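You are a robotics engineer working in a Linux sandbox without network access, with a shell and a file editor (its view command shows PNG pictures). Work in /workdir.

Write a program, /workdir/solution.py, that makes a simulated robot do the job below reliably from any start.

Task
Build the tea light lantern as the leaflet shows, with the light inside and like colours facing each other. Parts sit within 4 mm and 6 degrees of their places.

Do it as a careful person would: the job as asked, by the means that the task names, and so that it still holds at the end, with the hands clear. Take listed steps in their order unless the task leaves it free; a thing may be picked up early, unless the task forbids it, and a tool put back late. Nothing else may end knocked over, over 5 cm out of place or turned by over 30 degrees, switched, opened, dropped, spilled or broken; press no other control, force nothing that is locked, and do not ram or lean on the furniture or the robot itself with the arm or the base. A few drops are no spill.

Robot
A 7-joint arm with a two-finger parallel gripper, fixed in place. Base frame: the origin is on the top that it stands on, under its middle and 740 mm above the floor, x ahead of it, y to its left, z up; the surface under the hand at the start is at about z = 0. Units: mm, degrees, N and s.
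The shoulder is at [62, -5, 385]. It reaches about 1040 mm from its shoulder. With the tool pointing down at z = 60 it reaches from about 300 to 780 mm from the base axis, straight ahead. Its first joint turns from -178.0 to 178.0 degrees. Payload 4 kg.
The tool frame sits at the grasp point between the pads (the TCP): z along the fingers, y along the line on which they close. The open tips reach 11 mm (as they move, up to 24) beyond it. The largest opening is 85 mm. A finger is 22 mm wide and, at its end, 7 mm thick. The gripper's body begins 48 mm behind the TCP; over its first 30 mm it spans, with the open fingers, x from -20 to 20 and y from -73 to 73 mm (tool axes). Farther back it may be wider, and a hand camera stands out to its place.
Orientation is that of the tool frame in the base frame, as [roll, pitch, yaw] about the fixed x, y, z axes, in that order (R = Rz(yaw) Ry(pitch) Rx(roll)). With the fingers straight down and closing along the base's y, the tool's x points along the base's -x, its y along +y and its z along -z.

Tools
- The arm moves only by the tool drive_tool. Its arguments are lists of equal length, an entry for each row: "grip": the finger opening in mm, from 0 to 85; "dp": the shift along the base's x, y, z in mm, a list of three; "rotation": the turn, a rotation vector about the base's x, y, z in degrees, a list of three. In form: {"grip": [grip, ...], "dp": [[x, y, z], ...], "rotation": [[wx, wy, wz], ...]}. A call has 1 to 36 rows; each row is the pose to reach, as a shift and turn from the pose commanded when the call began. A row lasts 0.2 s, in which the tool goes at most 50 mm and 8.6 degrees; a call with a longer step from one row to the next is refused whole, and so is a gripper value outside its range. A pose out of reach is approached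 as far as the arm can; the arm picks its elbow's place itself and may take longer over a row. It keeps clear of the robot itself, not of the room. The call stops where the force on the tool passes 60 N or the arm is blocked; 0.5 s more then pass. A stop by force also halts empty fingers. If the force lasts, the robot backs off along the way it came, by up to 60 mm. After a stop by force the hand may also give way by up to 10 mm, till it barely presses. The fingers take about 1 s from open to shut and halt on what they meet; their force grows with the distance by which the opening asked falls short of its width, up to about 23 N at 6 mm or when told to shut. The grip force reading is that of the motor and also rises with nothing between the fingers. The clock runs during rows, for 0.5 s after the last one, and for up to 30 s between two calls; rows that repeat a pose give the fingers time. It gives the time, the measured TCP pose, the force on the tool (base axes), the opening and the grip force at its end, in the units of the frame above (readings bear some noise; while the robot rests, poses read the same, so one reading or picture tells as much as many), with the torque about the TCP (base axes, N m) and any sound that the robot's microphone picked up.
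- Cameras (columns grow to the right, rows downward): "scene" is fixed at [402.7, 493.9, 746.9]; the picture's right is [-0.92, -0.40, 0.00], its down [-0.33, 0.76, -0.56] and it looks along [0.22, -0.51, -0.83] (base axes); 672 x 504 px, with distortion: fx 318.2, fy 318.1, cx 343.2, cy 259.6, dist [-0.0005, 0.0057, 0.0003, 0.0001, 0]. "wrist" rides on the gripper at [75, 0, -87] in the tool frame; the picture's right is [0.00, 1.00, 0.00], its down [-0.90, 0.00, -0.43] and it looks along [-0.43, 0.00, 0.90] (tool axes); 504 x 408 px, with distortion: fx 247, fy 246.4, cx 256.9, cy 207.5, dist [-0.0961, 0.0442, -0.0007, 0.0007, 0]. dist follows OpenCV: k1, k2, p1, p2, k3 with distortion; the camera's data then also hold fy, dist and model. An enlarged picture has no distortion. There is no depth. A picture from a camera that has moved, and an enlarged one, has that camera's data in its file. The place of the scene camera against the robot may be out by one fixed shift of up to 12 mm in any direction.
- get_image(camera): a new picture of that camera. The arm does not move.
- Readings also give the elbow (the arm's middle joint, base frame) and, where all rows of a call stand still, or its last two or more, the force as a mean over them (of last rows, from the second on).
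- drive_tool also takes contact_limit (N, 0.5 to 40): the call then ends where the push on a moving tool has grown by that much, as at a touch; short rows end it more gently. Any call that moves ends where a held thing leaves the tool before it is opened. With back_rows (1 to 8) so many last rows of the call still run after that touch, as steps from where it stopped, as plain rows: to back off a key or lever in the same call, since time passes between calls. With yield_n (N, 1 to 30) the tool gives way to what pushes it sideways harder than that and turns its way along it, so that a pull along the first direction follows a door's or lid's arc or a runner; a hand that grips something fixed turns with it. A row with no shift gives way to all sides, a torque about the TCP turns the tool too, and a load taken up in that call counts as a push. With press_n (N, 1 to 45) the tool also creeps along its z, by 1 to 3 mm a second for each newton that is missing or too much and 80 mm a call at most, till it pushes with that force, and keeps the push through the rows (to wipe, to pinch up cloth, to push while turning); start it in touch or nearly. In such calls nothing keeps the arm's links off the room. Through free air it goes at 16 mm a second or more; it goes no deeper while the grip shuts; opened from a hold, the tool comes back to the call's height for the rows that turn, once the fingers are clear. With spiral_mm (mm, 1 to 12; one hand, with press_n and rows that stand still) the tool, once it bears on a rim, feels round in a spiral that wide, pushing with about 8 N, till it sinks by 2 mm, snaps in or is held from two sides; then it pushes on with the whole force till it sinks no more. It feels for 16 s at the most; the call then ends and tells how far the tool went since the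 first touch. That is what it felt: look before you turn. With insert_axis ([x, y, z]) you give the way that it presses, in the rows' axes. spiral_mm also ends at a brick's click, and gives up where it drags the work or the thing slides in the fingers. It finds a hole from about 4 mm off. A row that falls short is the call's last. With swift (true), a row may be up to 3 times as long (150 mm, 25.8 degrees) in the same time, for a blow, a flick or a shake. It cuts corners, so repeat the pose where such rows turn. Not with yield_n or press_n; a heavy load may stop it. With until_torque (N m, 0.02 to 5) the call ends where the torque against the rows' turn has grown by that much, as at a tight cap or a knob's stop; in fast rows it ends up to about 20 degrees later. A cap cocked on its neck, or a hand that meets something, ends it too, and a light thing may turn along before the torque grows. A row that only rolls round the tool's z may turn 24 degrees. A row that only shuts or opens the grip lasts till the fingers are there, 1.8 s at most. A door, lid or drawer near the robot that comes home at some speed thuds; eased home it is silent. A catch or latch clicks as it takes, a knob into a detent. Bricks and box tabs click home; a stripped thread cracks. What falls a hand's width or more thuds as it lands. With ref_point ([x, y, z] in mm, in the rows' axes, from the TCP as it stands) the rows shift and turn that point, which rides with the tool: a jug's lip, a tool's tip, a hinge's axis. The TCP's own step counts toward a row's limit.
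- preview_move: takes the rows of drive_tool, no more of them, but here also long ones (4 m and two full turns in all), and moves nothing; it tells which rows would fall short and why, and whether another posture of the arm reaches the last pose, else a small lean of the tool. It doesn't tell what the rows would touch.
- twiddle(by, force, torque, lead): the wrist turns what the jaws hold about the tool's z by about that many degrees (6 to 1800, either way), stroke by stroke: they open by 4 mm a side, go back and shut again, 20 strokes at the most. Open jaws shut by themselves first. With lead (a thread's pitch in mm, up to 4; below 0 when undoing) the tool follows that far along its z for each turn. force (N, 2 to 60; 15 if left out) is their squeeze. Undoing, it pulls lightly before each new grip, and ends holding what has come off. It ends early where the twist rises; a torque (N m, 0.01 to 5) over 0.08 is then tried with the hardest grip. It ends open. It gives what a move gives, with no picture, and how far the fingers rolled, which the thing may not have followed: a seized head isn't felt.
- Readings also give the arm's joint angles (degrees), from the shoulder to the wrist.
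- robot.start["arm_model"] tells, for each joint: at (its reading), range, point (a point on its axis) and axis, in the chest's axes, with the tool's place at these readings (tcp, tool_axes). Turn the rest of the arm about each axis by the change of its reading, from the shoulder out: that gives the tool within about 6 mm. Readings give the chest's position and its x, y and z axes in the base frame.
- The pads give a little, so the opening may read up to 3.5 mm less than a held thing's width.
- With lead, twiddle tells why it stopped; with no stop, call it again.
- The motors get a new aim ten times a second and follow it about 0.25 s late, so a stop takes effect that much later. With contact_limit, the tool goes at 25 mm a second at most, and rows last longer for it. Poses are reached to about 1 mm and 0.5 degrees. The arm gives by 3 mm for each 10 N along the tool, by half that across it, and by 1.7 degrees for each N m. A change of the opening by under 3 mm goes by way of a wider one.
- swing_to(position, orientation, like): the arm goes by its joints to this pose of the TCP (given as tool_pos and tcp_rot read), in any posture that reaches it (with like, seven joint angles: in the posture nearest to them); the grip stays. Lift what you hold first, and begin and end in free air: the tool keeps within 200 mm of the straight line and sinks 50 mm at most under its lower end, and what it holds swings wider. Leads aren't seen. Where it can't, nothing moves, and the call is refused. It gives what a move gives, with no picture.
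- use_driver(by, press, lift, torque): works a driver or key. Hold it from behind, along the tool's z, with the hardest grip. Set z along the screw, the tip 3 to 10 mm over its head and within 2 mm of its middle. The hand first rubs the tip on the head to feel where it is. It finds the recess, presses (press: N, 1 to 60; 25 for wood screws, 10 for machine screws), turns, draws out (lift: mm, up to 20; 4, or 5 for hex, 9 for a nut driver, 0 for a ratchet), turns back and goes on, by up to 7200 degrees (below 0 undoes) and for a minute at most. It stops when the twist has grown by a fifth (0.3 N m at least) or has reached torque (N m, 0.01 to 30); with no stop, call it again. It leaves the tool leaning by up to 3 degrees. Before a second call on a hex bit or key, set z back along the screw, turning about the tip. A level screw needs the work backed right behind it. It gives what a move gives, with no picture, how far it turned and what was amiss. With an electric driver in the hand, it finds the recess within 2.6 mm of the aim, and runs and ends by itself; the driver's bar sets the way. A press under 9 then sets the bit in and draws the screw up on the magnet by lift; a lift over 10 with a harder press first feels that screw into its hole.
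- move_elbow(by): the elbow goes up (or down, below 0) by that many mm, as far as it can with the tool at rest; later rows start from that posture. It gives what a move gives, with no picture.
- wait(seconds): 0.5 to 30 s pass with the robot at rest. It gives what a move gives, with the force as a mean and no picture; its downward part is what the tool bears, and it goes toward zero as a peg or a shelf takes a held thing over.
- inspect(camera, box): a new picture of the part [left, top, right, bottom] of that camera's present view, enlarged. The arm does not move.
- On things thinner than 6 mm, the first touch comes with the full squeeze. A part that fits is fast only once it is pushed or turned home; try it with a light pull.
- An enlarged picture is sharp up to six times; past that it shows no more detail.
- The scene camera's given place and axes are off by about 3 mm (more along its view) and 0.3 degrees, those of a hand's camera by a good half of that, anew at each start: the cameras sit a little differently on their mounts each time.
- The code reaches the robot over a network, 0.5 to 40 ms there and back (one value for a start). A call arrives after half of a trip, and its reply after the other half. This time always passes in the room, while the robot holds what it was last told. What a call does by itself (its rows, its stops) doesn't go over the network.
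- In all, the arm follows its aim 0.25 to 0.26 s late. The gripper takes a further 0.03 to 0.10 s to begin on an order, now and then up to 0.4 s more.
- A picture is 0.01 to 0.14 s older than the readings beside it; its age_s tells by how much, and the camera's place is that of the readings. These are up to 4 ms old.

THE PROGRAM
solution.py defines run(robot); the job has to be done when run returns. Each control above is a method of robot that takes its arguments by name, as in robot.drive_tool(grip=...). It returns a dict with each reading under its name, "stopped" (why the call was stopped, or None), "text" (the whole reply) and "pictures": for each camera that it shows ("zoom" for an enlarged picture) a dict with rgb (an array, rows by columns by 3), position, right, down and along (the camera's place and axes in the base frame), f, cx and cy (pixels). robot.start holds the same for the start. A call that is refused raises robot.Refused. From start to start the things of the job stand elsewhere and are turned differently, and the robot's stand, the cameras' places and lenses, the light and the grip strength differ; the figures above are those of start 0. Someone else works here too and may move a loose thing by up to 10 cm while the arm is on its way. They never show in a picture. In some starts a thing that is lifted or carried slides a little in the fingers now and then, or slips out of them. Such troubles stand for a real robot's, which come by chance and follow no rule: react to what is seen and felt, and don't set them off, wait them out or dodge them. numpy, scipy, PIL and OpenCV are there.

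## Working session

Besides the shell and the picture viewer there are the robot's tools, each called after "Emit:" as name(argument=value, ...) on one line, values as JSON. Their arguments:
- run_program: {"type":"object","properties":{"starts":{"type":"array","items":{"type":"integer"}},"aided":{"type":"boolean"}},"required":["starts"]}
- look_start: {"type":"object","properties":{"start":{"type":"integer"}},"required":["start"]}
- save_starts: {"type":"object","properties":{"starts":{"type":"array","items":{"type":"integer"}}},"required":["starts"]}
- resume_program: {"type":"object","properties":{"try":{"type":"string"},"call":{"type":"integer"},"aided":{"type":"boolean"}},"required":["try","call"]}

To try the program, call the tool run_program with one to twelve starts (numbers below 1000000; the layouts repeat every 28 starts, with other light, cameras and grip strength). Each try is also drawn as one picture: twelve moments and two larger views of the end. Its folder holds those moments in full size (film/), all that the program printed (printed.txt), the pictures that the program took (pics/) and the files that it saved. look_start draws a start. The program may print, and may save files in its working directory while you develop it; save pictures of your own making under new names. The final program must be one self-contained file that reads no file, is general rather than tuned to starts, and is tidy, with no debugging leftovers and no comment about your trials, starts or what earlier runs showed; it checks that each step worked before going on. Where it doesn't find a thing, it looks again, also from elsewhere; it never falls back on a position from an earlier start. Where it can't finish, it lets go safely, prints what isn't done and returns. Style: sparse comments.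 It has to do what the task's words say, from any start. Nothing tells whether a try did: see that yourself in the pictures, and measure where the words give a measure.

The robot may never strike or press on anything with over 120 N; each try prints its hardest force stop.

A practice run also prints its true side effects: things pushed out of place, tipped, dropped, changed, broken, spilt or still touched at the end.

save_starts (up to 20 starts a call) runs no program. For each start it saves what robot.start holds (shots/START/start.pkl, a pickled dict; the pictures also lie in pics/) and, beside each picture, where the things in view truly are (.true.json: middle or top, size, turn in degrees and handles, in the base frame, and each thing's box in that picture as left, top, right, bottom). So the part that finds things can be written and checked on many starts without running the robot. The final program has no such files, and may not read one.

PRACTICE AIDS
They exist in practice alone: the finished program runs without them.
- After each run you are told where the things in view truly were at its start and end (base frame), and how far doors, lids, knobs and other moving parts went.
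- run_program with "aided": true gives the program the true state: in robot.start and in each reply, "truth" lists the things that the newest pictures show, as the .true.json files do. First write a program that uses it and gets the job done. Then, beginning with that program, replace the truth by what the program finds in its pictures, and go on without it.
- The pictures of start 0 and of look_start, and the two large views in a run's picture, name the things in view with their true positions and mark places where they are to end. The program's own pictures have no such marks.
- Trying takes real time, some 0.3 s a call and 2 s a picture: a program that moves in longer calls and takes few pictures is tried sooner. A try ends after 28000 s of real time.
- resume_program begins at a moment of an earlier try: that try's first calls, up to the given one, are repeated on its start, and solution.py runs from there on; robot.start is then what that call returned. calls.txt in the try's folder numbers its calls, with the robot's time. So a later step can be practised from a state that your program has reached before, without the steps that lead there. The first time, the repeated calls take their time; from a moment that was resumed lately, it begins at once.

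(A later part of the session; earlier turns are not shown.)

```bash
cd /workdir; cat src/a_base.py src/b_arm.py src/b_shapes.py
```

```text
"""Builds the tea light lantern: light, four posts, red panels, blue panels, roof.

Poses are 4x4 matrices in the base frame (mm, degrees). The kit frame has its origin under the
plinth's middle, x towards the rack of posts and y away from the leaflet.
"""
import functools
import itertools
from dataclasses import dataclass, field, replace

import cv2
import numpy as np
from numpy.linalg import inv, norm
from scipy.interpolate import CubicSpline
from scipy.spatial.transform import Rotation

# ---------------------------------------------------------------- poses

FLIP = np.diag([1.0, -1.0, -1.0, 1.0])


def pose(p=(0, 0, 0), yaw=0, tilt=(0, 0)):
    return nudge(np.r_[p, 0, 0, yaw]) @ nudge(np.r_[0, 0, 0, tilt, 0])


def nudge(d):
    """Pose(s) from a shift and a rotation vector."""
    d = np.asarray(d, float)
    T = np.tile(np.eye(4), d.shape[:-1] + (1, 1))
    T[..., :3, :3] = Rotation.from_rotvec(np.radians(d[..., 3:])).as_matrix()
    T[..., :3, 3] = d[..., :3]
    return T


def rotvec(R):
    return Rotation.from_matrix(R[:3, :3]).as_rotvec(degrees=True)


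def apply(T, P):
    return np.asarray(P, float) @ T[:3, :3].T + T[:3, 3]


def shifted(T, d):
    T = T.copy()
    T[:3, 3] += d
    return T


def raised(T, dz):
    return shifted(T, (0, 0, dz))


def unit(v):
    return v / (norm(v, axis=-1, keepdims=True) + 1e-9)


def wrap(angle):
    return (angle + 180) % 360 - 180


def lean(T):
    return np.degrees(np.arccos(np.clip(T[2, 2], -1, 1)))


def heading(T):
    """Yaw of a pose that is a turn about the vertical followed by a tilt."""
    return np.degrees(np.arctan2(T[1, 0] - T[0, 1], T[0, 0] + T[1, 1]))


def apart(A, B, point=(0, 0, 0)):
    """Distance at a point and angle between two poses."""
    return norm(apply(A, point) - apply(B, point)), norm(rotvec(inv(A) @ B))


def rigid(A):
    u, _, vt = np.linalg.svd(A)
    return u @ vt


def grown(box, margin):
    return np.add(box, (-margin, margin) * 3)


def box_points(boxes, pitch):
    """Points on the faces of boxes given as (x0, x1, y0, y1, z0, z1)."""
    points = []
    for b in boxes:
        lo, hi = np.array(b[::2], float), np.array(b[1::2], float)
        axes = [np.linspace(a, c, 2 + int((c - a) / pitch)) for a, c in zip(lo, hi)]
        grid = np.stack(np.meshgrid(*axes), -1).reshape(-1, 3)
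        points.append(grid[((grid == lo) | (grid == hi)).any(1)])
    return np.vstack(points)


def clearance(points, solids, least=1000):
    """Least distance from points to solids, each a (pose, box); negative inside."""
    for T, b in solids:
        Q = T[:3, :3].T @ points.T - (T[:3, 3] @ T[:3, :3])[:, None]
        out = np.maximum(np.array(b)[::2, None] - Q, Q - np.array(b)[1::2, None])
        out = out[:, out.max(0) < least]
        least = (norm(np.maximum(out, 0), axis=0) + np.minimum(out.max(0), 0)).min(initial=least)
    return least


class Failure(Exception):
    pass


# ---------------------------------------------------------------- the robot

SHOULDER = np.array([60.0, 0.0, 385.0])
UPPER_ARM, FOREARM, HAND = 420.8, 314.3, 309.5
STAND = [(np.eye(4), b) for b in ((-95, 130, -135, 225, 0, 102), (10, 110, -50, 50, 0, 440),
                                  (-105, -15, 120, 210, 0, 900))]


def finger_reach(gap):
    """How far the finger tips stand out beyond the TCP."""
    return 24 - 57.15 * (0.996 - np.sqrt(1 - (gap / 114.3 - 0.088) ** 2))


def finger_boxes(gap):
    tip, half = finger_reach(gap), gap / 2
    one = [(-11, 11, half, half + 7.5, tip - 38, tip), (-12, 12, half + 5, half + 14, tip - 42, tip - 14),
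           (-19, 19, half + 2, half + 30, -55, tip - 40)]
    return one + [(a, b, -d, -c, e, f) for a, b, c, d, e, f in one]


@functools.cache
def hand_points(gap, pitch=17):
    near = finger_boxes(gap) + [(-20, 20, -73, 73, -78, -48), (50, 100, -22, 22, -120, -72),
                                (-70, -35, -22, 22, -130, -75), (-38, 38, -60, 60, -100, -78)]
    far = [(-42, 42, -42, 42, -350, -100), (30, 90, -50, 50, -200, -135)]
    return np.vstack([box_points(near, pitch), box_points(far, 2 * pitch)])


def bearing(T):
    """Direction of the wrist, seen from the shoulder."""
    wrist = T[:3, 3] - HAND * T[:3, 2] - SHOULDER
    return np.degrees(np.arctan2(wrist[1], wrist[0]))


def top_elbow(T):
    """Wrist and highest elbow for a tool pose, from the shoulder; None if out of reach."""
    wrist = T[:3, 3] - HAND * T[:3, 2] - SHOULDER
    d = norm(wrist)
    if not 252 < d < 727 or np.hypot(*wrist[:2]) < 150:
        return None
    along = wrist / d
    up = np.array([0, 0, 1.0]) - along * along[2]
    a = (d * d + UPPER_ARM ** 2 - FOREARM ** 2) / (2 * d)
    return wrist, along * a + up / norm(up) * np.sqrt(UPPER_ARM ** 2 - a * a)


def elbow_off(T, elbow):
    links = top_elbow(T)
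    return np.zeros(3) if links is None else SHOULDER + links[1] - elbow


def strain(T):
    """Cost of a tool pose for the arm: 0 at ease, infinite beyond its joints' ranges."""
    links = top_elbow(T) if T[2, 2] < -0.2 else None
    if links is None:
        return np.inf
    wrist, elbow = links
    x, y, z = (wrist - elbow) / FOREARM
    c, s = wrist[:2] / np.hypot(*wrist[:2])
    R = np.array([(c * z, s * z, -c * x - s * y), (-s, c, 0), (x, y, z)]) @ T[:3, :3]
    droop, bend = np.degrees([np.arcsin(R[0, 2]), np.arccos(min(R[2, 2], 1))])
    twist = abs(wrap(180 - heading(R)) + np.degrees(np.arctan2(R[1, 2], max(R[0, 2], 0.2))))
    if bend > 110 or twist > 160 or droop < -10:  # bent backwards, the wrist would flip over
        return np.inf
    d = norm(wrist)
    return (0.7 * max(0, d - 700) + 0.5 * max(0, 280 - d) + max(0, bend - 95) + 0.8 * max(0, 10 - droop)
            + 0.3 * max(0, twist - 110) + 0.01 * twist)


def to_coords(T, near=None):
    """Position, yaw and tilt of a tool pose; yaw is unwrapped about `near` or the arm's bearing."""
    near = bearing(T) if near is None else near
    yaw = near + wrap(heading(T @ FLIP) - near)
    return np.r_[T[:3, 3], yaw, rotvec(pose(yaw=-yaw) @ T @ FLIP)[:2]]


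def from_coords(q):
    return pose(q[:3], q[3], q[4:]) @ FLIP


def steps(waypoints, step=40, turn=8):
    """Tool poses along straight legs between waypoints in coordinates."""
    poses = []
    for a, b in zip(waypoints, waypoints[1:]):
        n = int(np.ceil(max(norm(b[:3] - a[:3]) / step, norm(b[3:] - a[3:]) / turn) - 1e-6))
        poses += [from_coords(a + (b - a) * (i + 1) / n) for i in range(n)]
    return poses


def find_route(start, goal, points, solids, margin, least_rise=0):
    """The lowest way up, across and down that is in reach and keeps `points` clear of the solids."""
    def lifted(q, z):
        while z > q[2] and strain(from_coords(np.r_[q[:2], z, q[3:]])) == np.inf:
            z -= 15
        return np.r_[q[:2], max(z, q[2]), q[3:]]

    middle = (start[:2] + goal[:2]) / 2 - SHOULDER[:2]
    easy = SHOULDER[:2] + middle * 450 / norm(middle)
    low = max(min(start[2], goal[2]), start[2] + least_rise if least_rise else 0)
    for z in low + np.arange(0, 301, 30):
        a, b = lifted(start, z), lifted(goal, z)
        turns = [[np.r_[xy, z, start[3:]], np.r_[xy, z, goal[3:]]] for xy in (goal[:2], start[:2], easy)]
        upright = [np.r_[q[:2], z, q[3], 0, 0] for q in (start, goal)]
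        for via in [[], *turns, upright]:
            across = [from_coords(a)] + steps([a] + via + [b], 18, 8)
            if any(strain(T) == np.inf for T in across[1:]):
                continue
            if all(clearance(np.vstack([apply(T, points) for T in across[k::4]]), solids) > margin
                   for k in range(min(4, len(across)))):
                return [start, a] + via + [b, goal]
    return None


class Arm:
    def __init__(self, robot):
        self.robot = robot
        self.read(robot.start)
        self.aim = self.T.copy()
        self.opening = 85.0
        self.yaw = bearing(self.T) + robot.start["joint angles"][6]

    def read(self, reply):
        self.reply = reply
        self.T = np.eye(4)
        self.T[:3, :3] = Rotation.from_euler("xyz", reply["tcp_rot"], degrees=True).as_matrix()
        self.T[:3, 3] = reply["tool_pos"]
        self.gap = reply["finger_gap"]

    def coords(self):
        return to_coords(self.aim, self.yaw)

    def drive(self, poses, **options):
        """Runs through the poses; False if the arm was stopped or fell short."""
        for first in range(0, len(poses), 36):
            rows, begin = poses[first:first + 36], self.aim
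            self.read(self.robot.drive_tool(
                grip=[float(self.opening)] * len(rows),
                dp=[(T[:3, 3] - begin[:3, 3]).tolist() for T in rows],
                rotation=[rotvec(T[:3, :3] @ begin[:3, :3].T).tolist() for T in rows], **options))
            short = "out of reach" in self.reply["text"] and norm(self.T[:3, 3] - rows[-1][:3, 3]) > 6
            done = not (self.reply["stopped"] or short)
            if not done:
                miss = [norm(T[:3, 3] - self.T[:3, 3]) + norm(rotvec(inv(T) @ self.T)) for T in rows]
                rows = rows[:int(np.argmin(miss)) + 1]
            for T in rows:
                self.yaw = to_coords(T, self.yaw)[3]
            self.aim = rows[-1].copy()
            if not done:
                way = self.aim[:3, 3] - begin[:3, 3]
                if "row's line" in (self.reply["stopped"] or "") and norm(way) > 0:
                    self.aim[:3, 3] += way * ((self.T[:3, 3] - self.aim[:3, 3]) @ way) / (way @ way)
                else:
                    self.aim = self.T.copy()
                return False
        return True

    def follow(self, waypoints, step=40, **options):
        poses = steps(waypoints, step) or [self.aim]
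        return self.drive(poses + poses[-1:], **options)

    def line(self, T, step=40, **options):
        return self.follow([self.coords(), to_coords(T, self.yaw)], step, **options)

    def slide(self, d, step=30, **options):
        return self.line(shifted(self.aim, d), step, **options)

    def servo(self, T, tolerance, point=(0, 0, 0), **options):
        """Corrects the aim until `point`, given in the tool frame, reads where T would put it."""
        for _ in range(7):
            at = apply(self.T, point)
            shift, turn = apply(T, point) - at, rotvec(T[:3, :3] @ self.T[:3, :3].T)
            if norm(shift[:2]) < tolerance and abs(shift[2]) < 1.5 and norm(turn) < 0.5:
                break
            gain = 1 if norm(shift) > 3 else 0.6
            move = nudge(np.r_[at + gain * shift, turn * (norm(turn) > 0.25)]) @ pose(-at)
            if not self.line(move @ self.aim, 12, **options):
                return False
        return True

    def grip(self, opening):
        self.opening = opening
        self.drive([self.aim] * 2)

    def foresee(self, joints, T):
        """The joint angles and the elbow after a short move to T, by the least change of the joints."""
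        model = self.robot.start["arm_model"]
        for _ in range(3):
            M, points, axes = pose(self.robot.start["chest position"]), [], []
            for point, axis, turn in zip(model["point"], unit(np.array(model["axis"])), joints - model["at"]):
                points.append(apply(M, point))
                axes.append(M[:3, :3] @ axis)
                M = M @ nudge(np.r_[point, turn * axis]) @ pose(-np.array(point))
            tcp, R = apply(M, model["tcp"]), M[:3, :3] @ np.transpose(model["tool_axes"])
            jacobian = np.c_[np.radians(np.cross(axes, tcp - points)), axes].T
            joints = joints + np.linalg.pinv(jacobian) @ np.r_[T[:3, 3] - tcp, rotvec(T[:3, :3] @ R.T)]
        return joints, points[3]

    def lift_elbow(self):
        """Turning the hand swings the elbow out sideways, where it could meet the room."""
        off = elbow_off(self.T, self.reply["elbow"])
        if norm(off) > 70 and off[2] > 3:
            self.read(self.robot.move_elbow(by=float(off[2] + 10)))

    def travel(self, waypoints):
        """Follows a route, with halts to keep the elbow up; False if the arm was stopped."""
        self.lift_elbow()
        piece, joints = [], np.array(self.reply["joint angles"])
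        for T in steps(waypoints) or [self.aim]:
            piece.append(T)
            joints, elbow = self.foresee(joints, T)
            if norm(elbow_off(T, elbow)) > 95 and len(piece) > 1:
                if not self.drive(piece):
                    return False
                self.lift_elbow()
                piece, joints = [], np.array(self.reply["joint angles"])
        return self.drive(piece + [T])

# ---------------------------------------------------------------- the parts

WHITE, GOLD, RED, BLUE, DARK, HIDDEN = range(6)


def edge(a, b, one, two, tone, count=None):
    """Samples along an edge: point, direction, the normals of its two faces, tone and weight."""
    count = count or int(np.clip(norm(b - a) / 4, 3, 10))
    points = a + (b - a) * ((np.arange(count) + 1) / (count + 1))[:, None]
    weight = 0.3 if count == 1 else 1.5 / count ** 0.7
    return np.c_[points, np.tile(np.r_[unit(b - a), one, two, tone, weight], (count, 1))]


def sides(outline):
    ahead = np.roll(outline, -1, 0)
    return ahead, unit(np.c_[(ahead - outline)[:, ::-1] * (1, -1), np.zeros(len(outline))])


def rim(outline, z, tone, up=1):
    """The level edges of an outline, which runs anticlockwise round a body, clockwise round a hole."""
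    count = 1 if len(outline) > 20 else None
    return np.vstack([edge(np.r_[a, z], np.r_[b, z], (0, 0, up), n, tone, count)
                      for a, b, n in zip(outline, *sides(outline))])


def prism(outline, z0, z1, tone):
    normals = sides(outline)[1]
    rails = [edge(np.r_[a, z0], np.r_[a, z1], m, n, tone)
             for a, m, n in zip(outline, np.roll(normals, 1, 0), normals) if np.cross(m, n)[2] > 0]
    return np.vstack(rails + [rim(outline, z0, tone, -1), rim(outline, z1, tone)])


def lathe(radii, heights, count, tone, weight):
    """Samples of a smooth round surface; they have no direction."""
    z = np.linspace(heights[0], heights[-1], 2 * count + 1)[1::2]
    ring, rows = circle(1), []
    for r, slope, level in zip(*(CubicSpline(heights, radii)(z, order) for order in (0, 1)), z):
        n = unit(np.c_[ring, np.full(48, -slope)])
        rows.append(np.c_[ring * r, np.full(48, level), 0 * n, n, n, np.tile([tone, weight], (48, 1))])
    return np.vstack(rows)


def circle(radius, count=48):
    angles = np.arange(count) * 2 * np.pi / count
    return radius * np.c_[np.cos(angles), np.sin(angles)]


def oblong(a, b=None):
    return np.array([[1, -1], [1, 1], [-1, 1], [-1, -1]]) * np.array([a, b or a], float)


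def block(a, z0, z1):
    return -a, a, -a, a, z0, z1


def patch(points, normal, area):
    """Samples of a coloured surface: point and normal, which is as long as the sample's area."""
    return np.c_[points, np.broadcast_to(np.multiply(normal, area / len(points)), np.shape(points))]


def turned(rows, yaws):
    """Copies of edge or surface samples, turned about z."""
    n = min(rows.shape[1], 12)
    return np.vstack([np.c_[apply(pose(yaw=yaw), rows[:, :n].reshape(-1, 3)).reshape(-1, n), rows[:, n:]]
                      for yaw in yaws])


def lattice(x, y, z):
    return np.stack(np.meshgrid(x, y, z), -1).reshape(-1, 3)


@dataclass(eq=False)
class Shape:
    bounds: tuple
    hull: list  # boxes round it
    boxes: list  # boxes within it
    rows: np.ndarray  # edge samples
    tone: int = GOLD
    skin: np.ndarray = None  # surface samples of that tone

    def middle(self):
        return np.array([0, 0, sum(self.bounds[4:]) / 2])

    def corners(self, margin=0, below=0):
        return box_points([grown(self.bounds, margin) - (0, 0, 0, 0, below, 0)], 500)


def plinth_shape():
    edges = [rim(oblong(58), 32, WHITE), rim(circle(25), 38, GOLD), rim(circle(19.8)[::-1], 38, GOLD)]
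    edges += [rim(oblong(6.25)[::-1] + c, 32, WHITE) for c in oblong(SPACING)]
    return Shape(block(67, 0, 38), [block(25, 0, 38), block(58, 0, 32), block(67, 0, 21)], [block(57.5, 8, 31.8)], np.vstack(edges))


def light_shape():
    flame = (2.5, 3.9, 4.1, 3.4, 2.45, 1.3, 0.5), (20, 23, 26, 30, 33, 36, 38)
    edges = [rim(circle(19), 2.2, WHITE, -1), rim(circle(19), 18, WHITE), lathe((19, 19), (4, 16), 2, WHITE, 0.2),
             lathe(*flame, 16, GOLD, 0.1)]
    skin = lathe(*flame, 8, GOLD, 1)[::6]
    return Shape(block(19, 0, 38), [block(19, 0, 18), block(4, 0, 38)], [block(13, 0, 18), block(2.2, 18, 32)],
                 np.vstack(edges), GOLD, patch(skin[:, :3], skin[:, 6:9], 330))


def post_shape():
    outline = np.array([(-9, -9), (9, -9), (9, -3.1), (4.5, -3.1), (4.5, 3.1), (9, 3.1), (9, 9), (3.1, 9),
                        (3.1, 4.5), (-3.1, 4.5), (-3.1, 9), (-9, 9)])
    boxes = [(-9, 4.5, -9, 4.5, 0, 100), (3.1, 9, 3.1, 9, 0, 100), (-9, 9, -9, -3.1, 0, 100),
             (-9, -3.1, -9, 9, 0, 100), block(6, -14, 0)]
    side = patch(lattice(9, (-7, 0, 7), np.linspace(2, 98, 11)), (1, 0, 0), 1800)
    skin = np.vstack([side, patch(lattice((0, 7), 7, 100), (0, 0, 1), 70)])
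    tenon = prism(oblong(6), -13.5, 0, GOLD)
    edges = [prism(outline, 0, 100, GOLD), tenon[tenon[:, 5] > 0.5], rim(oblong(4), -17, GOLD, -1)]
    return Shape(block(9, -17, 100), [block(9, -17, 100)], boxes, np.vstack(edges), GOLD, turned(skin, QUARTERS))


def panel_shape(tone):
    edges = prism(oblong(36.5, 2.5), 5, 99, tone)
    edges[abs(edges[:, 4]) > 0.5, 13] *= 2.5  # seen edge-on, only the short edges place it
    t = np.linspace(0.3, 2 * np.pi - 0.3, 41)
    drop = np.c_[26.6 * np.sin(t) * np.sin(t / 2) ** 0.93, 0 * t + 2.5, 52.8 + 34.5 * np.cos(t)]
    face, centre = np.array([0, 1.0, 0]), np.array([0, 2.5, 46])
    paint = np.vstack([edge(a, b, face, unit(np.cross(unit(b - a), face) - 3 * face), tone, 1)
                       for a, b in zip(drop, drop[1:])])
    paint[:, 13] = 1.5
    skin = [patch(centre + k * (drop[::2] - centre), face, area) for k, area in ((0.9, 800), (0.68, 650), (0.35, 500))]
    skin += [patch(lattice(36.5, 0, np.linspace(8, 96, 9)), (1, 0, 0), 470),
             patch(lattice((5, 19, 33), 0, 99), (0, 0, 1), 180)]
    box = (-37, 37, -2.5, 2.5, 0, 99)
    return Shape(box, [box], [(-36.5, 36.5, -2.5, 2.5, 5, 99)], np.vstack([edges, turned(paint, (0, 180))]),
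                 tone, turned(np.vstack(skin), (0, 180)))


def roof_shape():
    boxes = [block(*step[:3]) for step in STEPS] + [block(10, 28, 48)]
    skin = [patch(lattice(a - inset, np.linspace(6 - a, a - 12, 6), z), (0, 0, 1), 12 * (a - 6))
            for a, _, z, _ in STEPS[1::2] for inset in (2, 9)]
    return Shape(block(58, 0, 50), boxes + [block(33, 0, 9)], boxes,
                 np.vstack([rim(oblong(a), z, tone) for a, _, z, tone in STEPS]), GOLD, turned(np.vstack(skin), QUARTERS))


PLINTH_TOP, SPACING, QUARTERS = 32, 42, (0, 90, 180, 270)
STEPS = [(58 - 12 * k, 8.6 + 5 * k, 13.6 + 5 * k, (WHITE, GOLD)[k % 2]) for k in range(4)]
PLINTH, LIGHT, POST, ROOF = plinth_shape(), light_shape(), post_shape(), roof_shape()
PANELS = {tone: panel_shape(tone) for tone in (RED, BLUE)}
```

```bash
cd /workdir; cat src/c_vision.py src/d_find.py
```

```text
# ---------------------------------------------------------------- seeing

TRUST = np.array([0.4, 0.4, 0.8, 0.7])


def ramp(x, zero, one):
    return np.clip((x - zero) / (one - zero), 0, 1)


def tones(rgb):
    """How white, gold, red, blue and dark each pixel is, from 0 to 1."""
    r, g, b = cv2.split(rgb + 5)
    warm, ruddy = (r - b) / (r + b), (r - g) / (r + g)
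    white = ramp(np.log(b), 3.3, 5.4) * ramp(abs(warm - 0.03), 0.3, 0.08)
    gold = ramp(warm, 0.15, 0.55) * ramp(ruddy, 0.45, 0.3)
    dark = ramp(np.log(r), 5.2, 4.0) * ramp(abs(warm), 0.3, 0.12)
    return np.dstack([white, gold, ramp(ruddy, 0.18, 0.45), ramp(-warm, 0.06, 0.3), dark])


def sample(image, uv):
    flat = uv.reshape(len(uv), -1, 2).astype(np.float32)
    found = cv2.remap(image, flat, None, cv2.INTER_LINEAR, borderMode=cv2.BORDER_REPLICATE)
    return found.reshape(uv.shape[:-1] + image.shape[2:])


def blocked(eye, points, solids):
    """Which points lie behind one of the solids."""
    hidden = np.zeros(len(points), bool)
    for T, b in solids:
        origin = (eye - T[:3, 3]) @ T[:3, :3]
        ray = (points - eye) @ T[:3, :3] + 1e-9
        lo, hi = (np.array(b[::2]) - origin) / ray, (np.array(b[1::2]) - origin) / ray
        enter, leave = np.minimum(lo, hi).max(1), np.maximum(lo, hi).min(1)
        hidden |= (enter < leave) & (enter < 1) & (leave > 0)
    return hidden


class View:
    """A picture, its camera (corrected by `mount`) and the solids that may hide things in it."""

    def __init__(self, picture, mount=np.zeros(6), screens=()):
        self.lens, self.screens = picture, list(screens)
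        self.given = pose(picture["position"])
        self.given[:3, :3] = rigid(np.array([picture[k] for k in ("right", "down", "along")]).T)
        self.T = self.given @ nudge(mount)
        self.rgb = cv2.GaussianBlur(picture["rgb"].astype(np.float32), (0, 0), 0.7)
        self.tones = tones(self.rgb)
        self.size = np.array(self.rgb.shape[1::-1])

    def project(self, P, T=None):
        T, lens = self.T if T is None else T, self.lens
        Q = (P - T[:3, 3]) @ T[:3, :3]
        x, y = np.moveaxis(Q[..., :2] / np.maximum(Q[..., 2:], 1), -1, 0)
        if lens.get("dist") is not None:
            k1, k2, p1, p2, k3 = lens["dist"]
            r = np.minimum(x * x + y * y, 3)
            s = 1 + r * (k1 + r * (k2 + r * k3))
            x, y = x * s + 2 * p1 * x * y + p2 * (r + 2 * x * x), y * s + 2 * p2 * x * y + p1 * (r + 2 * y * y)
        return np.stack([lens["cx"] + lens["f"] * x, lens["cy"] + lens.get("fy", lens["f"]) * y], -1)

    def inside(self, uv, border=3):
        return ((uv > border) & (uv < self.size - 1 - border)).all(-1)

    def scale(self, P):
        """Pixels per millimetre at a point."""
        return self.lens["f"] / max((P - self.T[:3, 3]) @ self.T[:3, 2], 20)

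    def shows(self, P):
        return self.inside(self.project(P)) & ~blocked(self.T[:3, 3], P, self.screens)

    def edges(self, shape, T, others=()):
        """The shape's samples that can be seen at a pose: rows, outward steps and which are outline."""
        eye = apply(inv(T), self.T[:3, 3])
        P, along, one, two = (shape.rows[:, k:k + 3] for k in (0, 3, 6, 9))
        sight = unit(eye - P)
        a, b = (one * sight).sum(1), (two * sight).sum(1)
        smooth = ~along.any(1)
        along = np.where(smooth[:, None], np.cross(one, sight), along)
        across = unit(np.cross(along, sight))
        across *= np.sign((across * (one + two)).sum(1, keepdims=True))
        painted = (one * two).sum(1) < -0.5
        seen = np.where(smooth, abs(a) < 0.08, np.where(painted, a > 0.3, np.maximum(a, b) > 0.04))
        seen &= abs((along * sight).sum(1)) < 0.999
        seen &= ~blocked(eye, P + 0.6 * sight + 0.3 * (one + two), [(np.eye(4), box) for box in shape.boxes])
        seen &= self.shows(apply(T, P)) & ~blocked(self.T[:3, 3], apply(T, P + sight), others)
        outline = smooth | (np.minimum(a, b) < 0.04)
        return shape.rows[seen], across[seen], outline[seen]

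    def profiles(self, P, outward, tone, outline, offsets):
        """Evidence for an edge at pixel offsets across each sample, and the plain gradient there."""
        uv = self.project(P)
        normal = unit(self.project(P + 0.1 * outward) - uv)
        at = uv[:, None] + offsets[:, None] * normal[:, None]
        side = normal[:, None, ::-1] * (1.2, -1.2)
        near, far = (sum(sample(self.rgb, at + k * normal[:, None] + j * side) for j in (-1, 0, 1)) / 3
                     for k in (-0.8, 0.8))
        gradient = norm(far - near, axis=-1)
        strength = gradient / (gradient + 5 + 0.03 * (near + far).sum(-1))
        inner, outer = (sample(self.tones, at + k * normal[:, None])[np.arange(len(P)), :, tone] for k in (-2.5, 2.5))
        trust = TRUST[tone][:, None]
        agreement = np.where(outline[:, None], 1 - trust + trust * np.clip(3 * (inner - outer), -1, 1), 0.7).clip(0.05)
        return uv, normal, strength * agreement, gradient


def rough_scores(view, shape, guess, poses, others):
    """How well the colours inside and outside a shape's outline agree with each pose."""
    rows, outward, outline = view.edges(shape, guess, others)
    rows, outward = rows[outline], outward[outline]
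    if len(rows) < 6:
        return np.zeros(len(poses))
    scores = 0
    for depth in (0.9, 2.2):
        for sign in (1, -1):
            P = (rows[:, :3] - sign * depth * outward) @ poses[:, :3, :3].transpose(0, 2, 1) + poses[:, None, :3, 3]
            found = sample(view.tones, view.project(P))[:, np.arange(len(rows)), rows[:, 12].astype(int)]
            scores = scores + sign * found @ rows[:, 13]
    return scores / rows[:, 13].sum()


def refine(views, shape, guess, pivot, sigma, d, others=(), reaches=(2.5, 1.5, 0.8, 0.4, 0.3)):
    """Moves a shape's edges onto those of the pictures, from the change d of `guess` about `pivot`.

    With twelve values in sigma and d, the last six change the camera's mount.
    Returns the change, the mean evidence along the edges, the share of the outline found and the edges' weight.
    """
    def placed(d):
        return pivot @ nudge(d[:6]) @ inv(pivot) @ guess

    def camera(view, d):
        return view.given @ nudge(d[6:]) if len(d) > 6 else view.T

    def misses(d, matches):
        T = placed(d)
        return np.concatenate([((view.project(apply(T, P), camera(view, d)) - uv) * normal).sum(1) / noise
                               for view, P, uv, normal, noise in matches])

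    for reach in reaches + (0,):
        T, matches, weights, marks = placed(d), [], [], []
        for view in views:
            view.T = camera(view, d)
            rows, outward, outline = view.edges(shape, T, others)
            if not len(rows):
                continue
            P = apply(T, rows[:, :3])
            scale = view.scale(P.mean(0))
            span = max(reach * scale, 2) + 1
            offsets = np.linspace(-span, span, 2 * int(min(2 * span, 24)) + 1)
            uv, normal, evidence, gradient = view.profiles(
                P, outward @ T[:3, :3].T, rows[:, 12].astype(int), outline, offsets)
            before, here, after = gradient[:, :-2], gradient[:, 1:-1], gradient[:, 2:]
            merit = evidence[:, 1:-1] * (1 - 0.4 * (offsets[1:-1] / span) ** 2) * (here >= np.maximum(before, after))
            pick = np.arange(len(P)), merit.argmax(1)
            vertex = (before - after)[pick] / np.minimum(2 * (before - 2 * here + after)[pick], -1e-6)
            offset = offsets[1:-1][pick[1]] + np.clip(vertex, -1, 1) * (offsets[1] - offsets[0])
            noise = 0.35 + 0.08 * scale
            matches.append((view, rows[:, :3], uv + offset[:, None] * normal, normal, noise))
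            weights.append(rows[:, 13] * ramp(merit[pick], 0.08, 0.45))
            marks.append(np.c_[merit[pick] / (1 + (offset / noise / 2.5) ** 4), rows[:, 13], outline])
        if not matches:
            return d, 0, 0, 0
        if not reach:
            merit, weight, outline = np.vstack(marks).T
            found = weight * outline @ ramp(merit, 0.1, 0.25) / max(weight @ outline, 2)
            return d, weight @ merit / max(weight.sum(), 2), found, weight.sum()
        r = misses(d, matches)
        J = np.stack([(misses(d + 0.01 * e, matches) - r) / 0.01 for e in np.eye(len(d))], 1)
        step = np.zeros(len(d))
        for width in max(1, 3 * reach) * np.array([3, 2, 1, 1, 1]):
            w = np.concatenate(weights) / (1 + ((r + J @ step) / width) ** 2) ** 2
            step = -np.linalg.solve(J.T * w @ J + np.diag(sigma ** -2.0), J.T * w @ r + d / sigma ** 2)
        d = d + step


def locate(views, shape, guess, sigma, pivot=None, others=(), tries=5):
    """The pose near `guess` that fits the pictures best, and the share of its outline that is there."""
    pivot, sigma = guess if pivot is None else pivot, np.array(sigma, float)
    dice = np.random.default_rng(0)
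    draws = dice.normal(size=(3000, 6)) * dice.uniform(0.1, 1.3, (3000, 1))
    poses = pivot @ nudge(draws * sigma) @ inv(pivot) @ guess
    scores = sum(rough_scores(view, shape, guess, poses, others) for view in views) / len(views)
    scores -= 0.01 * (draws ** 2).sum(1)
    corners = np.c_[shape.corners(), np.ones(8)].T
    starts = [np.zeros(6)]
    for _ in range(tries - 1):
        best = scores.argmax()
        starts.append(draws[best] * sigma)
        scores[norm((poses - poses[best]) @ corners, axis=1).max(1) < 3] = -9
    fits = [refine(views, shape, guess, pivot, sigma, d, others) for d in starts]
    d, _, found, _ = max(fits, key=lambda fit: fit[1] - 0.002 * norm(fit[0] / sigma) ** 2)
    return pivot @ nudge(d) @ inv(pivot) @ guess, found



def marks(points, z, tone, weight):
    return [(x, y, z, tone, weight / len(points)) for x, y in points]


def square_ring(half):
    return np.vstack([oblong(half), circle(half, 4)])


POST_SLOTS = [(125 + 53 * k, 30) for k in range(4)]
PANEL_SLOTS = [(-125 - 50 * k, 35) for k in range(4)]
KIT_MARKS = np.array(
    marks(np.vstack([circle(35, 8), circle(49, 4), circle(7, 4)]), 32, WHITE, 1)
    + marks(circle(22, 8), 32, GOLD, 0.4) + marks(square_ring(82), 8, DARK, 0.7)
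    + marks([(u, v) for u in range(-100, 301, 50) for v in (-140, -90)], 8, DARK, 0.7)
    + marks([(u, v) for u in range(-200, 201, 100) for v in (-180, 135)], 8, DARK, -0.4)
    + marks(POST_SLOTS, 80, GOLD, 0.3) + marks(PANEL_SLOTS, 80, DARK, -0.2))
LIGHT_MARKS = np.array(marks(circle(12, 12), 22, WHITE, 1) + marks(circle(30, 12), 22, WHITE, -1)
                       + marks(circle(30, 12), 22, HIDDEN, -0.6) + marks([(0, 0)], 32, GOLD, 0.25))
ROOF_MARKS = np.array([row for a, _, z, tone in STEPS for row in
                       marks(square_ring(a - 6), z, tone, 0.4) + marks(square_ring(a - 6), z, WHITE + GOLD - tone, -0.2)])


def scan(view, pattern, centre, half, step, yaws, count):
    """The likeliest level poses round `centre` for a pattern of marks (x, y, z, tone, weight)."""
    n, pad = int(2 * half / step) + 1, int(norm(pattern[:, :2], axis=1).max() / step) + 1
    axis = (np.arange(n + 2 * pad) - pad) * step - half
    x, y = np.meshgrid(centre[0] + axis, centre[1] + axis)
    maps = {}
    for z in set(pattern[:, 2]):
        P = np.dstack([x, y, np.full(x.shape, z)])
        seen = view.shows(P.reshape(-1, 3)).reshape(*x.shape, 1)
        layers = np.dstack([sample(view.tones, view.project(P)) * seen, ~seen])
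        maps[z] = cv2.split(cv2.GaussianBlur(layers, (0, 0), 0.7))
    scores = np.zeros((len(yaws), n, n), np.float32)
    for score, yaw in zip(scores, yaws):
        cells = np.round(apply(pose(yaw=yaw), pattern[:, :3]) / step).astype(int) + pad
        for (i, j, _), (z, tone, weight) in zip(cells, pattern[:, 2:].tolist()):
            score += weight * maps[z][int(tone)][j:j + n, i:i + n]
    best, turn, found = scores.max(0), scores.argmax(0), []
    x, y = x[pad:-pad, pad:-pad], y[pad:-pad, pad:-pad]
    for _ in range(count):
        at = np.unravel_index(best.argmax(), best.shape)
        found.append((float(best[at]), pose((x[at], y[at], 0), yaws[turn[at]])))
        best[np.hypot(x - x[at], y - y[at]) < 30] = -9
    return found


def clues(view, tone, lookalikes):
    """Odds, for each pixel, that it shows a tone that none of the known lookalikes accounts for."""
    r, g, b = cv2.split(view.rgb + 5)
    brass = ramp((g - b) / (g + b), 0.2, 0.29) * ramp((r - g) / (r + g), 0.4, 0.3)
    odds = (brass if tone == GOLD else view.tones[..., tone]) - 0.2
    known = np.zeros(odds.shape, np.uint8)
    for T, box in lookalikes:
        uv = view.project(apply(T, box_points([grown(box, 2.5)], 30)))
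        cv2.fillConvexPoly(known, cv2.convexHull(uv.clip(-5000, 5000).astype(np.int32)), 1)
    return np.where(known, np.minimum(odds, 0), odds)


def match_skin(views, shape, spot, half, lookalikes):
    """The pose round a spot, however tilted, whose coloured surface covers the most clues, and how much."""
    maps = [np.pad(clues(view, shape.tone, lookalikes), 1) for view in views]

    def odds(P):
        return [sample(image, view.project(P) + 1) for view, image in zip(views, maps)]

    def gains(poses):
        P, normals = (shape.skin[:, k:k + 3] @ poses[:, :3, :3].transpose(0, 2, 1) for k in (0, 3))
        P += poses[:, None, :3, 3]
        areas = [(normals * unit(view.T[:3, 3] - P)).sum(-1).clip(0) for view in views]
        shares = (np.array(odds(P)) * areas).sum(2) / norm(shape.skin[:, 3:], axis=1).sum()
        return (shares.mean(0) + shares.min(0)) / 2 + 0.005 * P[..., 2].min(1).clip(None, 0)

    dice, across = np.random.default_rng(0), np.arange(-half, half + 1, 4)
    cells = lattice(spot[0] + across, spot[1] + across, np.arange(2, 200, 4))
    votes = sum(odds(cells.reshape(10 * len(across), -1, 3))).clip(0).ravel() ** 6 + 1e-9
    cells = cells[dice.choice(len(cells), 6000, p=votes / votes.sum())]
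    poses = nudge(np.c_[cells, Rotation.random(len(cells), 1).as_rotvec(degrees=True)])
    poses = poses @ nudge(np.c_[-dice.choice(shape.skin[:, :3], len(cells)), 0 * cells])
    centre = pose(shape.skin[:, :3].mean(0))
    size = norm(shape.skin[:, :3] - centre[:3, 3], axis=1).max()
    gain = gains(poses)
    for keep, spread in zip(np.geomspace(80, 5, 20).astype(int), np.geomspace(0.3, 0.03, 20)):
        d = dice.normal(size=(keep, 30, 6)) * dice.uniform(0, spread, (keep, 30, 1)) * np.repeat((size, 100), 3)
        d[:, 0] = 0
        poses = poses[np.argsort(-gain)[:keep], None] @ centre @ nudge(d.reshape(-1, 6)).reshape(keep, 30, 4, 4) @ inv(centre)
        gain = gains(poses.reshape(-1, 4, 4)).reshape(keep, 30)
        poses, gain = poses[np.arange(keep), gain.argmax(1)], gain.max(1)
    return poses[gain.argmax()], gain.max()


def best_variant(views, shape, guess, variants, sigma, others):
    """Of several poses that cover the same clues, the one whose edges fit best, and the share found."""
    fits = []
    for T in guess @ variants:
        pivot = T @ pose(shape.skin[:, :3].mean(0))
        d, evidence, found, weight = refine(views, shape, T, pivot, sigma, np.zeros(6), others,
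                                            (5, 4, 3, 2, 1.5, 1, 0.5, 0.3))
        T = pivot @ nudge(d) @ inv(pivot) @ T
        sunk = max(0, -2 - clearance(apply(T, box_points(shape.boxes, 8)), others)) * (lean(T) > 10)
        fits.append(((evidence - 0.2) * weight - 3 * sunk, T, found))
    return max(fits, key=lambda fit: fit[0])[1:]
```

```bash
cd /workdir; sed -n 1,340p src/e_job.py
```

```text
# ---------------------------------------------------------------- grasps

PITCHES = range(-45, 46, 5)


@dataclass(eq=False)
class Grasp:
    cost: float
    T: np.ndarray  # the tool in the part's frame
    width: float
    opening: float
    shallow: bool = False  # the finger tips have to go right down to what the part lies on


def top_grasps(width, yaws):
    return [Grasp(0.6 * abs(pitch), pose((0, 0, 79), yaw, (0, pitch)) @ FLIP, width, width + 21)
            for yaw in yaws for pitch in PITCHES]


def round_grasps(width, *levels):
    """Grasps of a short cylinder, with the lower corner of the finger tips at one of the levels."""
    return [Grasp(0.6 * abs(pitch) + 6 * (z - levels[0]), pose((0, 0, z), yaw, (0, pitch)) @ FLIP
                  @ pose((-np.clip(0.35 * pitch, -7, 7), 0, -finger_reach(width))), width, width + 23)
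            for yaw in range(0, 360, 15) for pitch in PITCHES for z in levels]


def side_grasps(width, sides, places, depths, steepest=60):
    """Grasps that come in over a side, given as a frame with z outwards and y on the closing line.

    `places` lie along its x; `depths` of the finger tips' leading corner map to their costs.
    """
    return [Grasp(cost + 0.05 * abs(x), side @ pose((x, 0, -depth), yaw, (0, pitch)) @ FLIP
                  @ pose((-11 * np.sign(pitch), 0, -finger_reach(width))), width, min(width + 14, 85), depth < 6)
            for side in sides for x in places for depth, cost in depths.items() for yaw in (0, 180)
            for pitch in range(-steepest, steepest + 1, 15)]


def long_sides(distance, yaws):
    """Frames on the sides of an upright part, halfway up, with x down along it."""
    return [pose(yaw=yaw) @ pose((distance, 0, 50), 0, (0, 90)) for yaw in yaws]


def variants(yaws, z):
    """Turns about the axis, and end for end about the height z."""
    return np.array([pose((0, 0, z), yaw, (flip, 0)) @ pose((0, 0, -z)) for flip in (0, 180) for yaw in yaws])


@dataclass
class Kind:
    grasps: list
    turns: tuple  # yaws at which it fits its seat
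    entry: float  # how far it goes into its seat
    home: float  # how near its seat it may be let go
    slack: float  # how far it may slide in the fingers
    loose: tuple  # uncertainty of its pose when it stands
    held: tuple  # and when it is held
    variants: np.ndarray  # poses that look alike at first sight
    marks: np.ndarray = None
    rescues: list = ()  # grasps for when it has fallen over


LIGHT_KIND = Kind(round_grasps(38, 7, 10), tuple(range(0, 360, 45)), 6, 4, 4, (3, 3, 3, 7, 7, 0.01),
                  (2, 0.4, 3, 1, 5, 0.01), variants([0], 28), LIGHT_MARKS)
ROOF_KIND = Kind(round_grasps(20, 33), QUARTERS, 8, 2.5, 5, (3, 3, 1, 1, 1, 3),
                 (2, 0.5, 3, 1, 4, 4), variants([0], 20), ROOF_MARKS)
POST_KIND = Kind(top_grasps(18, QUARTERS), (0,), 17, 2.5, 10, (1.5, 1.5, 1, 1, 1, 1.5),
                 (1, 0.4, 12, 0.4, 2, 0.5), variants(range(0, 360, 45), 50),
                 rescues=side_grasps(18, long_sides(9, QUARTERS), (-38, -25, -10, 10, 35), {15.5: 0, 10: 15}))
PANEL_KIND = Kind(top_grasps(5, (0, 180)), (0, 180), 100, 2.5, 10, (2, 1.5, 1, 1.5, 0.5, 1),
                  (1.5, 0.4, 14, 0.4, 2.5, 0.4), variants([0], 52),
                  rescues=side_grasps(74, long_sides(2.5, (90, 270)), (-36, -22, 0, 30), {5.3: 20, 10: 8, 15: 0}, 90)
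                  + side_grasps(5, long_sides(37, (0, 180)), (-35, -15, 10, 35), {16: 12, 30: 0})
                  + side_grasps(5, [pose((0, 0, 99)), FLIP], (-22, 0, 22), {16: 12, 30: 0}))


def grip_frame(T):
    """At the TCP, with y along the closing line and x level."""
    x = unit(np.cross(T[:3, 1], (0, 0, 1)))
    F = T.copy()
    F[:3, 0], F[:3, 2] = x, np.cross(x, T[:3, 1])
    return F


def drawn_back(T, distance):
    """A tool pose moved upwards, square to the closing line."""
    return shifted(T, distance * grip_frame(T)[:3, 2])


# ---------------------------------------------------------------- the job

GROUND = [(-900, 900, -600, 600, -50, 0), (-320, 320, -165, 115, -50, 8)]
RACKS = [(110, 299, 15, 45, 0, 27.7), (-285, -115, -9, 79, 0, 29.7)]
WALL = (-900, 900, -600, -415, 0, 1500)
LEAFLET = pose((0, -192, 0), 0, (31, 0)), (-330, 330, -60, 0, 0, 315)
RING = [(pose(yaw=yaw), (20, 25, -6, 6, 32, 38)) for yaw in range(0, 360, 30)]
FREE_SPOTS = [(u, -90, 8) for u in (-240, -150, 150, 240)] + [(u, 190, 0) for u in (-160, 0, 160)]
PALM = (-20, 10, -45, 45, -90, -52)
HOPS = 1.6 * np.array([(0, 0), (0, 0), (0, 1), (0, -1), (1, 0), (-1, 0), (0, 2), (0, -2), (1, 1), (-1, -1), (1, -1),
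                       (-1, 1), (0, 3), (0, -3)])


@dataclass(eq=False)
class Part:
    name: str
    kind: Kind
    shape: Shape
    T: np.ndarray = None
    slot: np.ndarray = None  # in its rack
    seat: np.ndarray = None  # on the plinth
    done: bool = False
    handled: bool = False
    failed: list = field(default_factory=list)  # grasps that came to nothing

    def setbacks(self, grasp):
        return 25 * max(0, sum(max(apart(grasp.T, other.T)) < 18 for other in self.failed) - 1)


@dataclass(eq=False)
class Plan:
    cost: float
    grasp: Grasp = None
    goal: np.ndarray = None
    entry: float = 0


def picking_strain(T, grasp):
    cost = grasp.cost + strain(T @ grasp.T)
    return cost + strain(drawn_back(T @ grasp.T, 85)) if cost < np.inf else cost


def placing_strain(grasp, to):
    cost = to.cost + strain(to.goal @ grasp.T)
    return cost + strain(raised(to.goal @ grasp.T, to.entry + 40)) if cost < np.inf else cost


class Workspace:
    """What stands where, and what the hand can do there."""

    def __init__(self):
        self.kit = self.plinth = None
        self.parts = []

    def neighbours(self, part):
        return [other for other in self.parts if other is not part and other.T is not None]

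    def ground(self):
        return [(self.kit, box) for box in GROUND]

    def leaflet(self):
        return [(self.kit @ LEAFLET[0], LEAFLET[1])]

    def solids(self, but=None):
        if self.kit is None:
            return STAND
        return (STAND + self.leaflet() + [(self.kit, box) for box in RACKS + [WALL]]
                + [(self.plinth, box) for box in PLINTH.hull]
                + [(part.T, box) for part in self.neighbours(but) for box in part.shape.hull])

    def cover(self, but=None):
        """What may hide a part's edges."""
        return ([(self.kit, box) for box in RACKS] + [(self.plinth, box) for box in PLINTH.boxes]
                + [(part.T, box) for part in self.neighbours(but) for box in part.shape.boxes])

    def lookalikes(self, part):
        same = [other for other in self.neighbours(part) if other.shape.tone == part.shape.tone]
        return (self.leaflet() + [(self.plinth @ T, box) for T, box in RING if part.shape.tone == GOLD]
                + [(other.T, box) for other in same for box in other.shape.hull])

    def seats(self, part, seat):
        return [Plan(0, None, self.plinth @ seat @ pose(yaw=turn), part.kind.entry) for turn in part.kind.turns]

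    def stands(self, part):
        """Where a fallen part can be stood up: in the rack, in its socket any way round or high in its grooves."""
        seat, post = self.plinth @ part.seat, part.kind is POST_KIND
        turns = [pose(yaw=turn) for turn in (QUARTERS if post else part.kind.turns)]
        others = [(other.T, box) for other in self.neighbours(part) for box in other.shape.hull]
        slots = [other.slot for other in self.parts if other.kind is part.kind
                 and clearance(apply(other.slot, box_points(part.shape.hull, 10)), others) > 5]
        goals = [Plan(40, None, base @ turn, 17 if post else 22) for base in slots + [seat] * post for turn in turns]
        if not post:
            goals += [Plan(0.5 * z, None, raised(seat @ turn, z), 100 - z) for z in (30, 45) for turn in turns]
        return goals

    def beds(self, part, onward):
        """Free places to lay a fallen part, costed by how easy it is to go `onward` from there."""
        def lying(F, roll=0, tilt=0):
            T = F @ pose(tilt=(0, tilt - 90)) @ pose(-part.shape.middle(), roll)
            return raised(T, F[2, 3] - apply(T, part.shape.corners())[:, 2].min())

        solids, goals = self.solids(part), []
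        for spot, turn in itertools.product(apply(self.kit, FREE_SPOTS), range(-60, 61, 30)):
            F = pose(spot, bearing(pose(spot) @ FLIP) + turn)
            if clearance(apply(F, box_points([(-60, 60, -45, 45, 0, 20)], 15)), solids) > 10:
                costs = [onward(lying(F, roll)) for roll in (0, 90)] * 2
                goals += [Plan(cost + abs(tilt), None, lying(F, roll, tilt), 0)
                          for roll, cost in zip(QUARTERS, costs) for tilt in (0, 40, -40) if cost < 300]
        return goals

    def crowding(self, T, opening, solids):
        """Cost of the hand's nearness to things; its finger tips may just touch what is under them."""
        points = hand_points(opening, 6)
        tips = points[:, 2] > finger_reach(opening) - 12
        points = apply(T, points) + np.outer(tips, (0, 0, 3))
        room = clearance(points, solids, 12)
        return 0.3 * (12 - room) ** 2 + 60 * max(0, 2.5 - clearance(points, self.ground(), room))

    def plan(self, part):
        """The grasp and goal that leave the arm most at ease and the hand most room."""
        kind, solids = part.kind, self.solids(part)

        def picking(T, grasp):
            palm = hand_points(grasp.opening, 6)
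            palm = apply(grasp.T, palm[palm[:, 2] < -46])
            return (60 * (1 - clearance(palm, [(np.eye(4), box) for box in part.shape.hull], 1))
                    + max(self.crowding(drawn_back(T @ grasp.T, d), gap, solids)
                          for d, gap in ((0, grasp.width), (0, grasp.opening), (30, grasp.opening))))

        @functools.cache
        def placing(grasp, goals):
            best = Plan(np.inf)
            for cost, to in sorted(((placing_strain(grasp, to), to) for to in goals), key=lambda option: option[0]):
                if cost < best.cost:
                    cost += self.crowding(to.goal @ grasp.T, grasp.opening, solids)
                    best = min(best, Plan(cost, grasp, to.goal, to.entry), key=lambda plan: plan.cost)
            return best

        def easiest(T, grasps, goals, base, best):
            costs = [(base + picking_strain(T, grasp) + (part.setbacks(grasp) if T is part.T else 0), grasp)
                     for grasp in grasps]
            for cost, grasp in sorted(costs, key=lambda option: option[0]):
                if cost < best.cost and cost + placing(grasp, goals).cost < best.cost:
                    plan = placing(grasp, goals)
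                    best = min(best, replace(plan, cost=cost + plan.cost + picking(T, grasp)), key=lambda plan: plan.cost)
            return best

        seats = self.seats(part, part.seat)
        best = easiest(part.T, kind.grasps, tuple(seats), 0, Plan(np.inf))
        if best.cost > 100 and kind.rescues:
            uprights = tuple(seats + self.stands(part))
            best = easiest(part.T, kind.rescues, uprights, 100, best)
            if best.cost > 200:
                beds = self.beds(part, lambda T: easiest(T, kind.rescues, uprights, 0, Plan(300)).cost)
                best = easiest(part.T, kind.rescues, tuple(beds), 170, best)
        return best

    def assign(self, parts, seats):
        """Shares out the seats so that the arm is most at ease."""
        if len(parts) > 1:
            costs = np.array([[min(picking_strain(part.T, grasp) + placing_strain(grasp, to)
                                   for grasp in part.kind.grasps for to in self.seats(part, seat))
                               for seat in seats] for part in parts])
            order = min(itertools.permutations(range(len(seats))), key=lambda order: np.trace(costs[:, order]))
            seats = [seats[k] for k in order]
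        for part, seat in zip(parts, seats):
            part.seat = seat


class Job(Workspace):
    def __init__(self, robot):
        super().__init__()
        self.robot, self.arm = robot, Arm(robot)
        self.eye = View(robot.start["pictures"]["wrist"])
        self.camera = inv(self.arm.T) @ self.eye.given
        self.mount = np.zeros(6)
        self.held = self.grasp = self.in_hand = None
        self.upset = False  # something fell, and may have hit what was built

    # -------------------------------------------- moving

    def go(self, T):
        """Takes the hand, and what it holds, over everything to a pose; False if it didn't get there."""
        arm, points = self.arm, hand_points(round(max(self.arm.opening, self.arm.gap)))
        solids = self.solids(self.held)
        if self.held:
            box = np.array(self.held.shape.bounds) - (0, 0, 0, 0, 12, 0)
            points = np.vstack([points, apply(self.in_hand, box_points([box], 15))])
            solids = solids + self.ground()
        for margin in (12, 8, 4):
            route = find_route(arm.coords(), to_coords(T), points, solids, margin)
            if route is None:
                continue
            if arm.travel(route):
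                return True
            if self.held and not self.holding():
                break
            arm.slide((0, 0, 40))
        return False

    def hover(self, spot, distance, yaw, aside=0):
        """Points the hand at a spot from above, as nearly at this yaw as is easy."""
        radial, points, solids = bearing(pose(spot) @ FLIP), hand_points(self.arm.opening), self.solids()
        options = []
        for tilt, turn in itertools.product(range(-45, 46, 15), range(-180, 180, 45)):
            T = pose(spot, radial, (0, tilt)) @ pose(yaw=yaw + turn - radial) @ pose((aside, 0, distance)) @ FLIP
            options.append((strain(T) + abs(tilt) + 20 * abs(np.sin(np.radians(turn))) + abs(turn) / 40, T))
        for cost, T in sorted(options, key=lambda option: option[0]):
            if cost < np.inf and clearance(apply(T, points), solids) > 25:
                return self.go(T)
        return False

    # -------------------------------------------- looking

    def view(self, points=None):
        """A picture of the hand's camera, enlarged round some points."""
        arm, size = self.arm, self.eye.size
        if points is None:
            picture = self.robot.get_image(camera="wrist")["pictures"]["wrist"]
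        else:
            uv = self.eye.project(points, arm.T @ self.camera)
            half = size / 2 * np.clip((np.ptp(uv, axis=0) / size).max(), 1 / 6, 1)
            middle = np.clip((uv.min(0) + uv.max(0)) / 2, half, size - half)
            box = np.r_[middle - half, middle + half].tolist()
            picture = self.robot.inspect(camera="wrist", box=box)["pictures"]["zoom"]
        return View(picture, self.mount, [(arm.T, box) for box in finger_boxes(arm.gap) + [PALM]])

    def scene(self):
        return View(self.robot.get_image(camera="scene")["pictures"]["scene"])

    def plinth_view(self):
        return self.view(apply(self.plinth, np.c_[oblong(68), [PLINTH_TOP] * 4]))

    def see(self, part, guess, widen=1):
        """Measures a resting part near a guess; False if it isn't there."""
        view = self.view(apply(guess, part.shape.corners(10 * widen)))
        T, found = locate([view], part.shape, guess, widen * np.array(part.kind.loose), others=self.cover(part))
        if found < 0.6:
            return False
        part.T = pose(T[:3, 3], heading(T)) if part.kind is LIGHT_KIND and lean(T) < 5 else T
        return True

    def see_plinth(self):
        """The plinth has some play in its holder."""
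        others = [(part.T, box) for part in self.neighbours(None) for box in part.shape.boxes]
        T, found = locate([self.plinth_view()], PLINTH, self.plinth, (0.7, 0.7, 0.1, 0.02, 0.02, 0.5), None, others, 1)
        if found > 0.5:
            self.plinth = T

    def find_kit(self):
```

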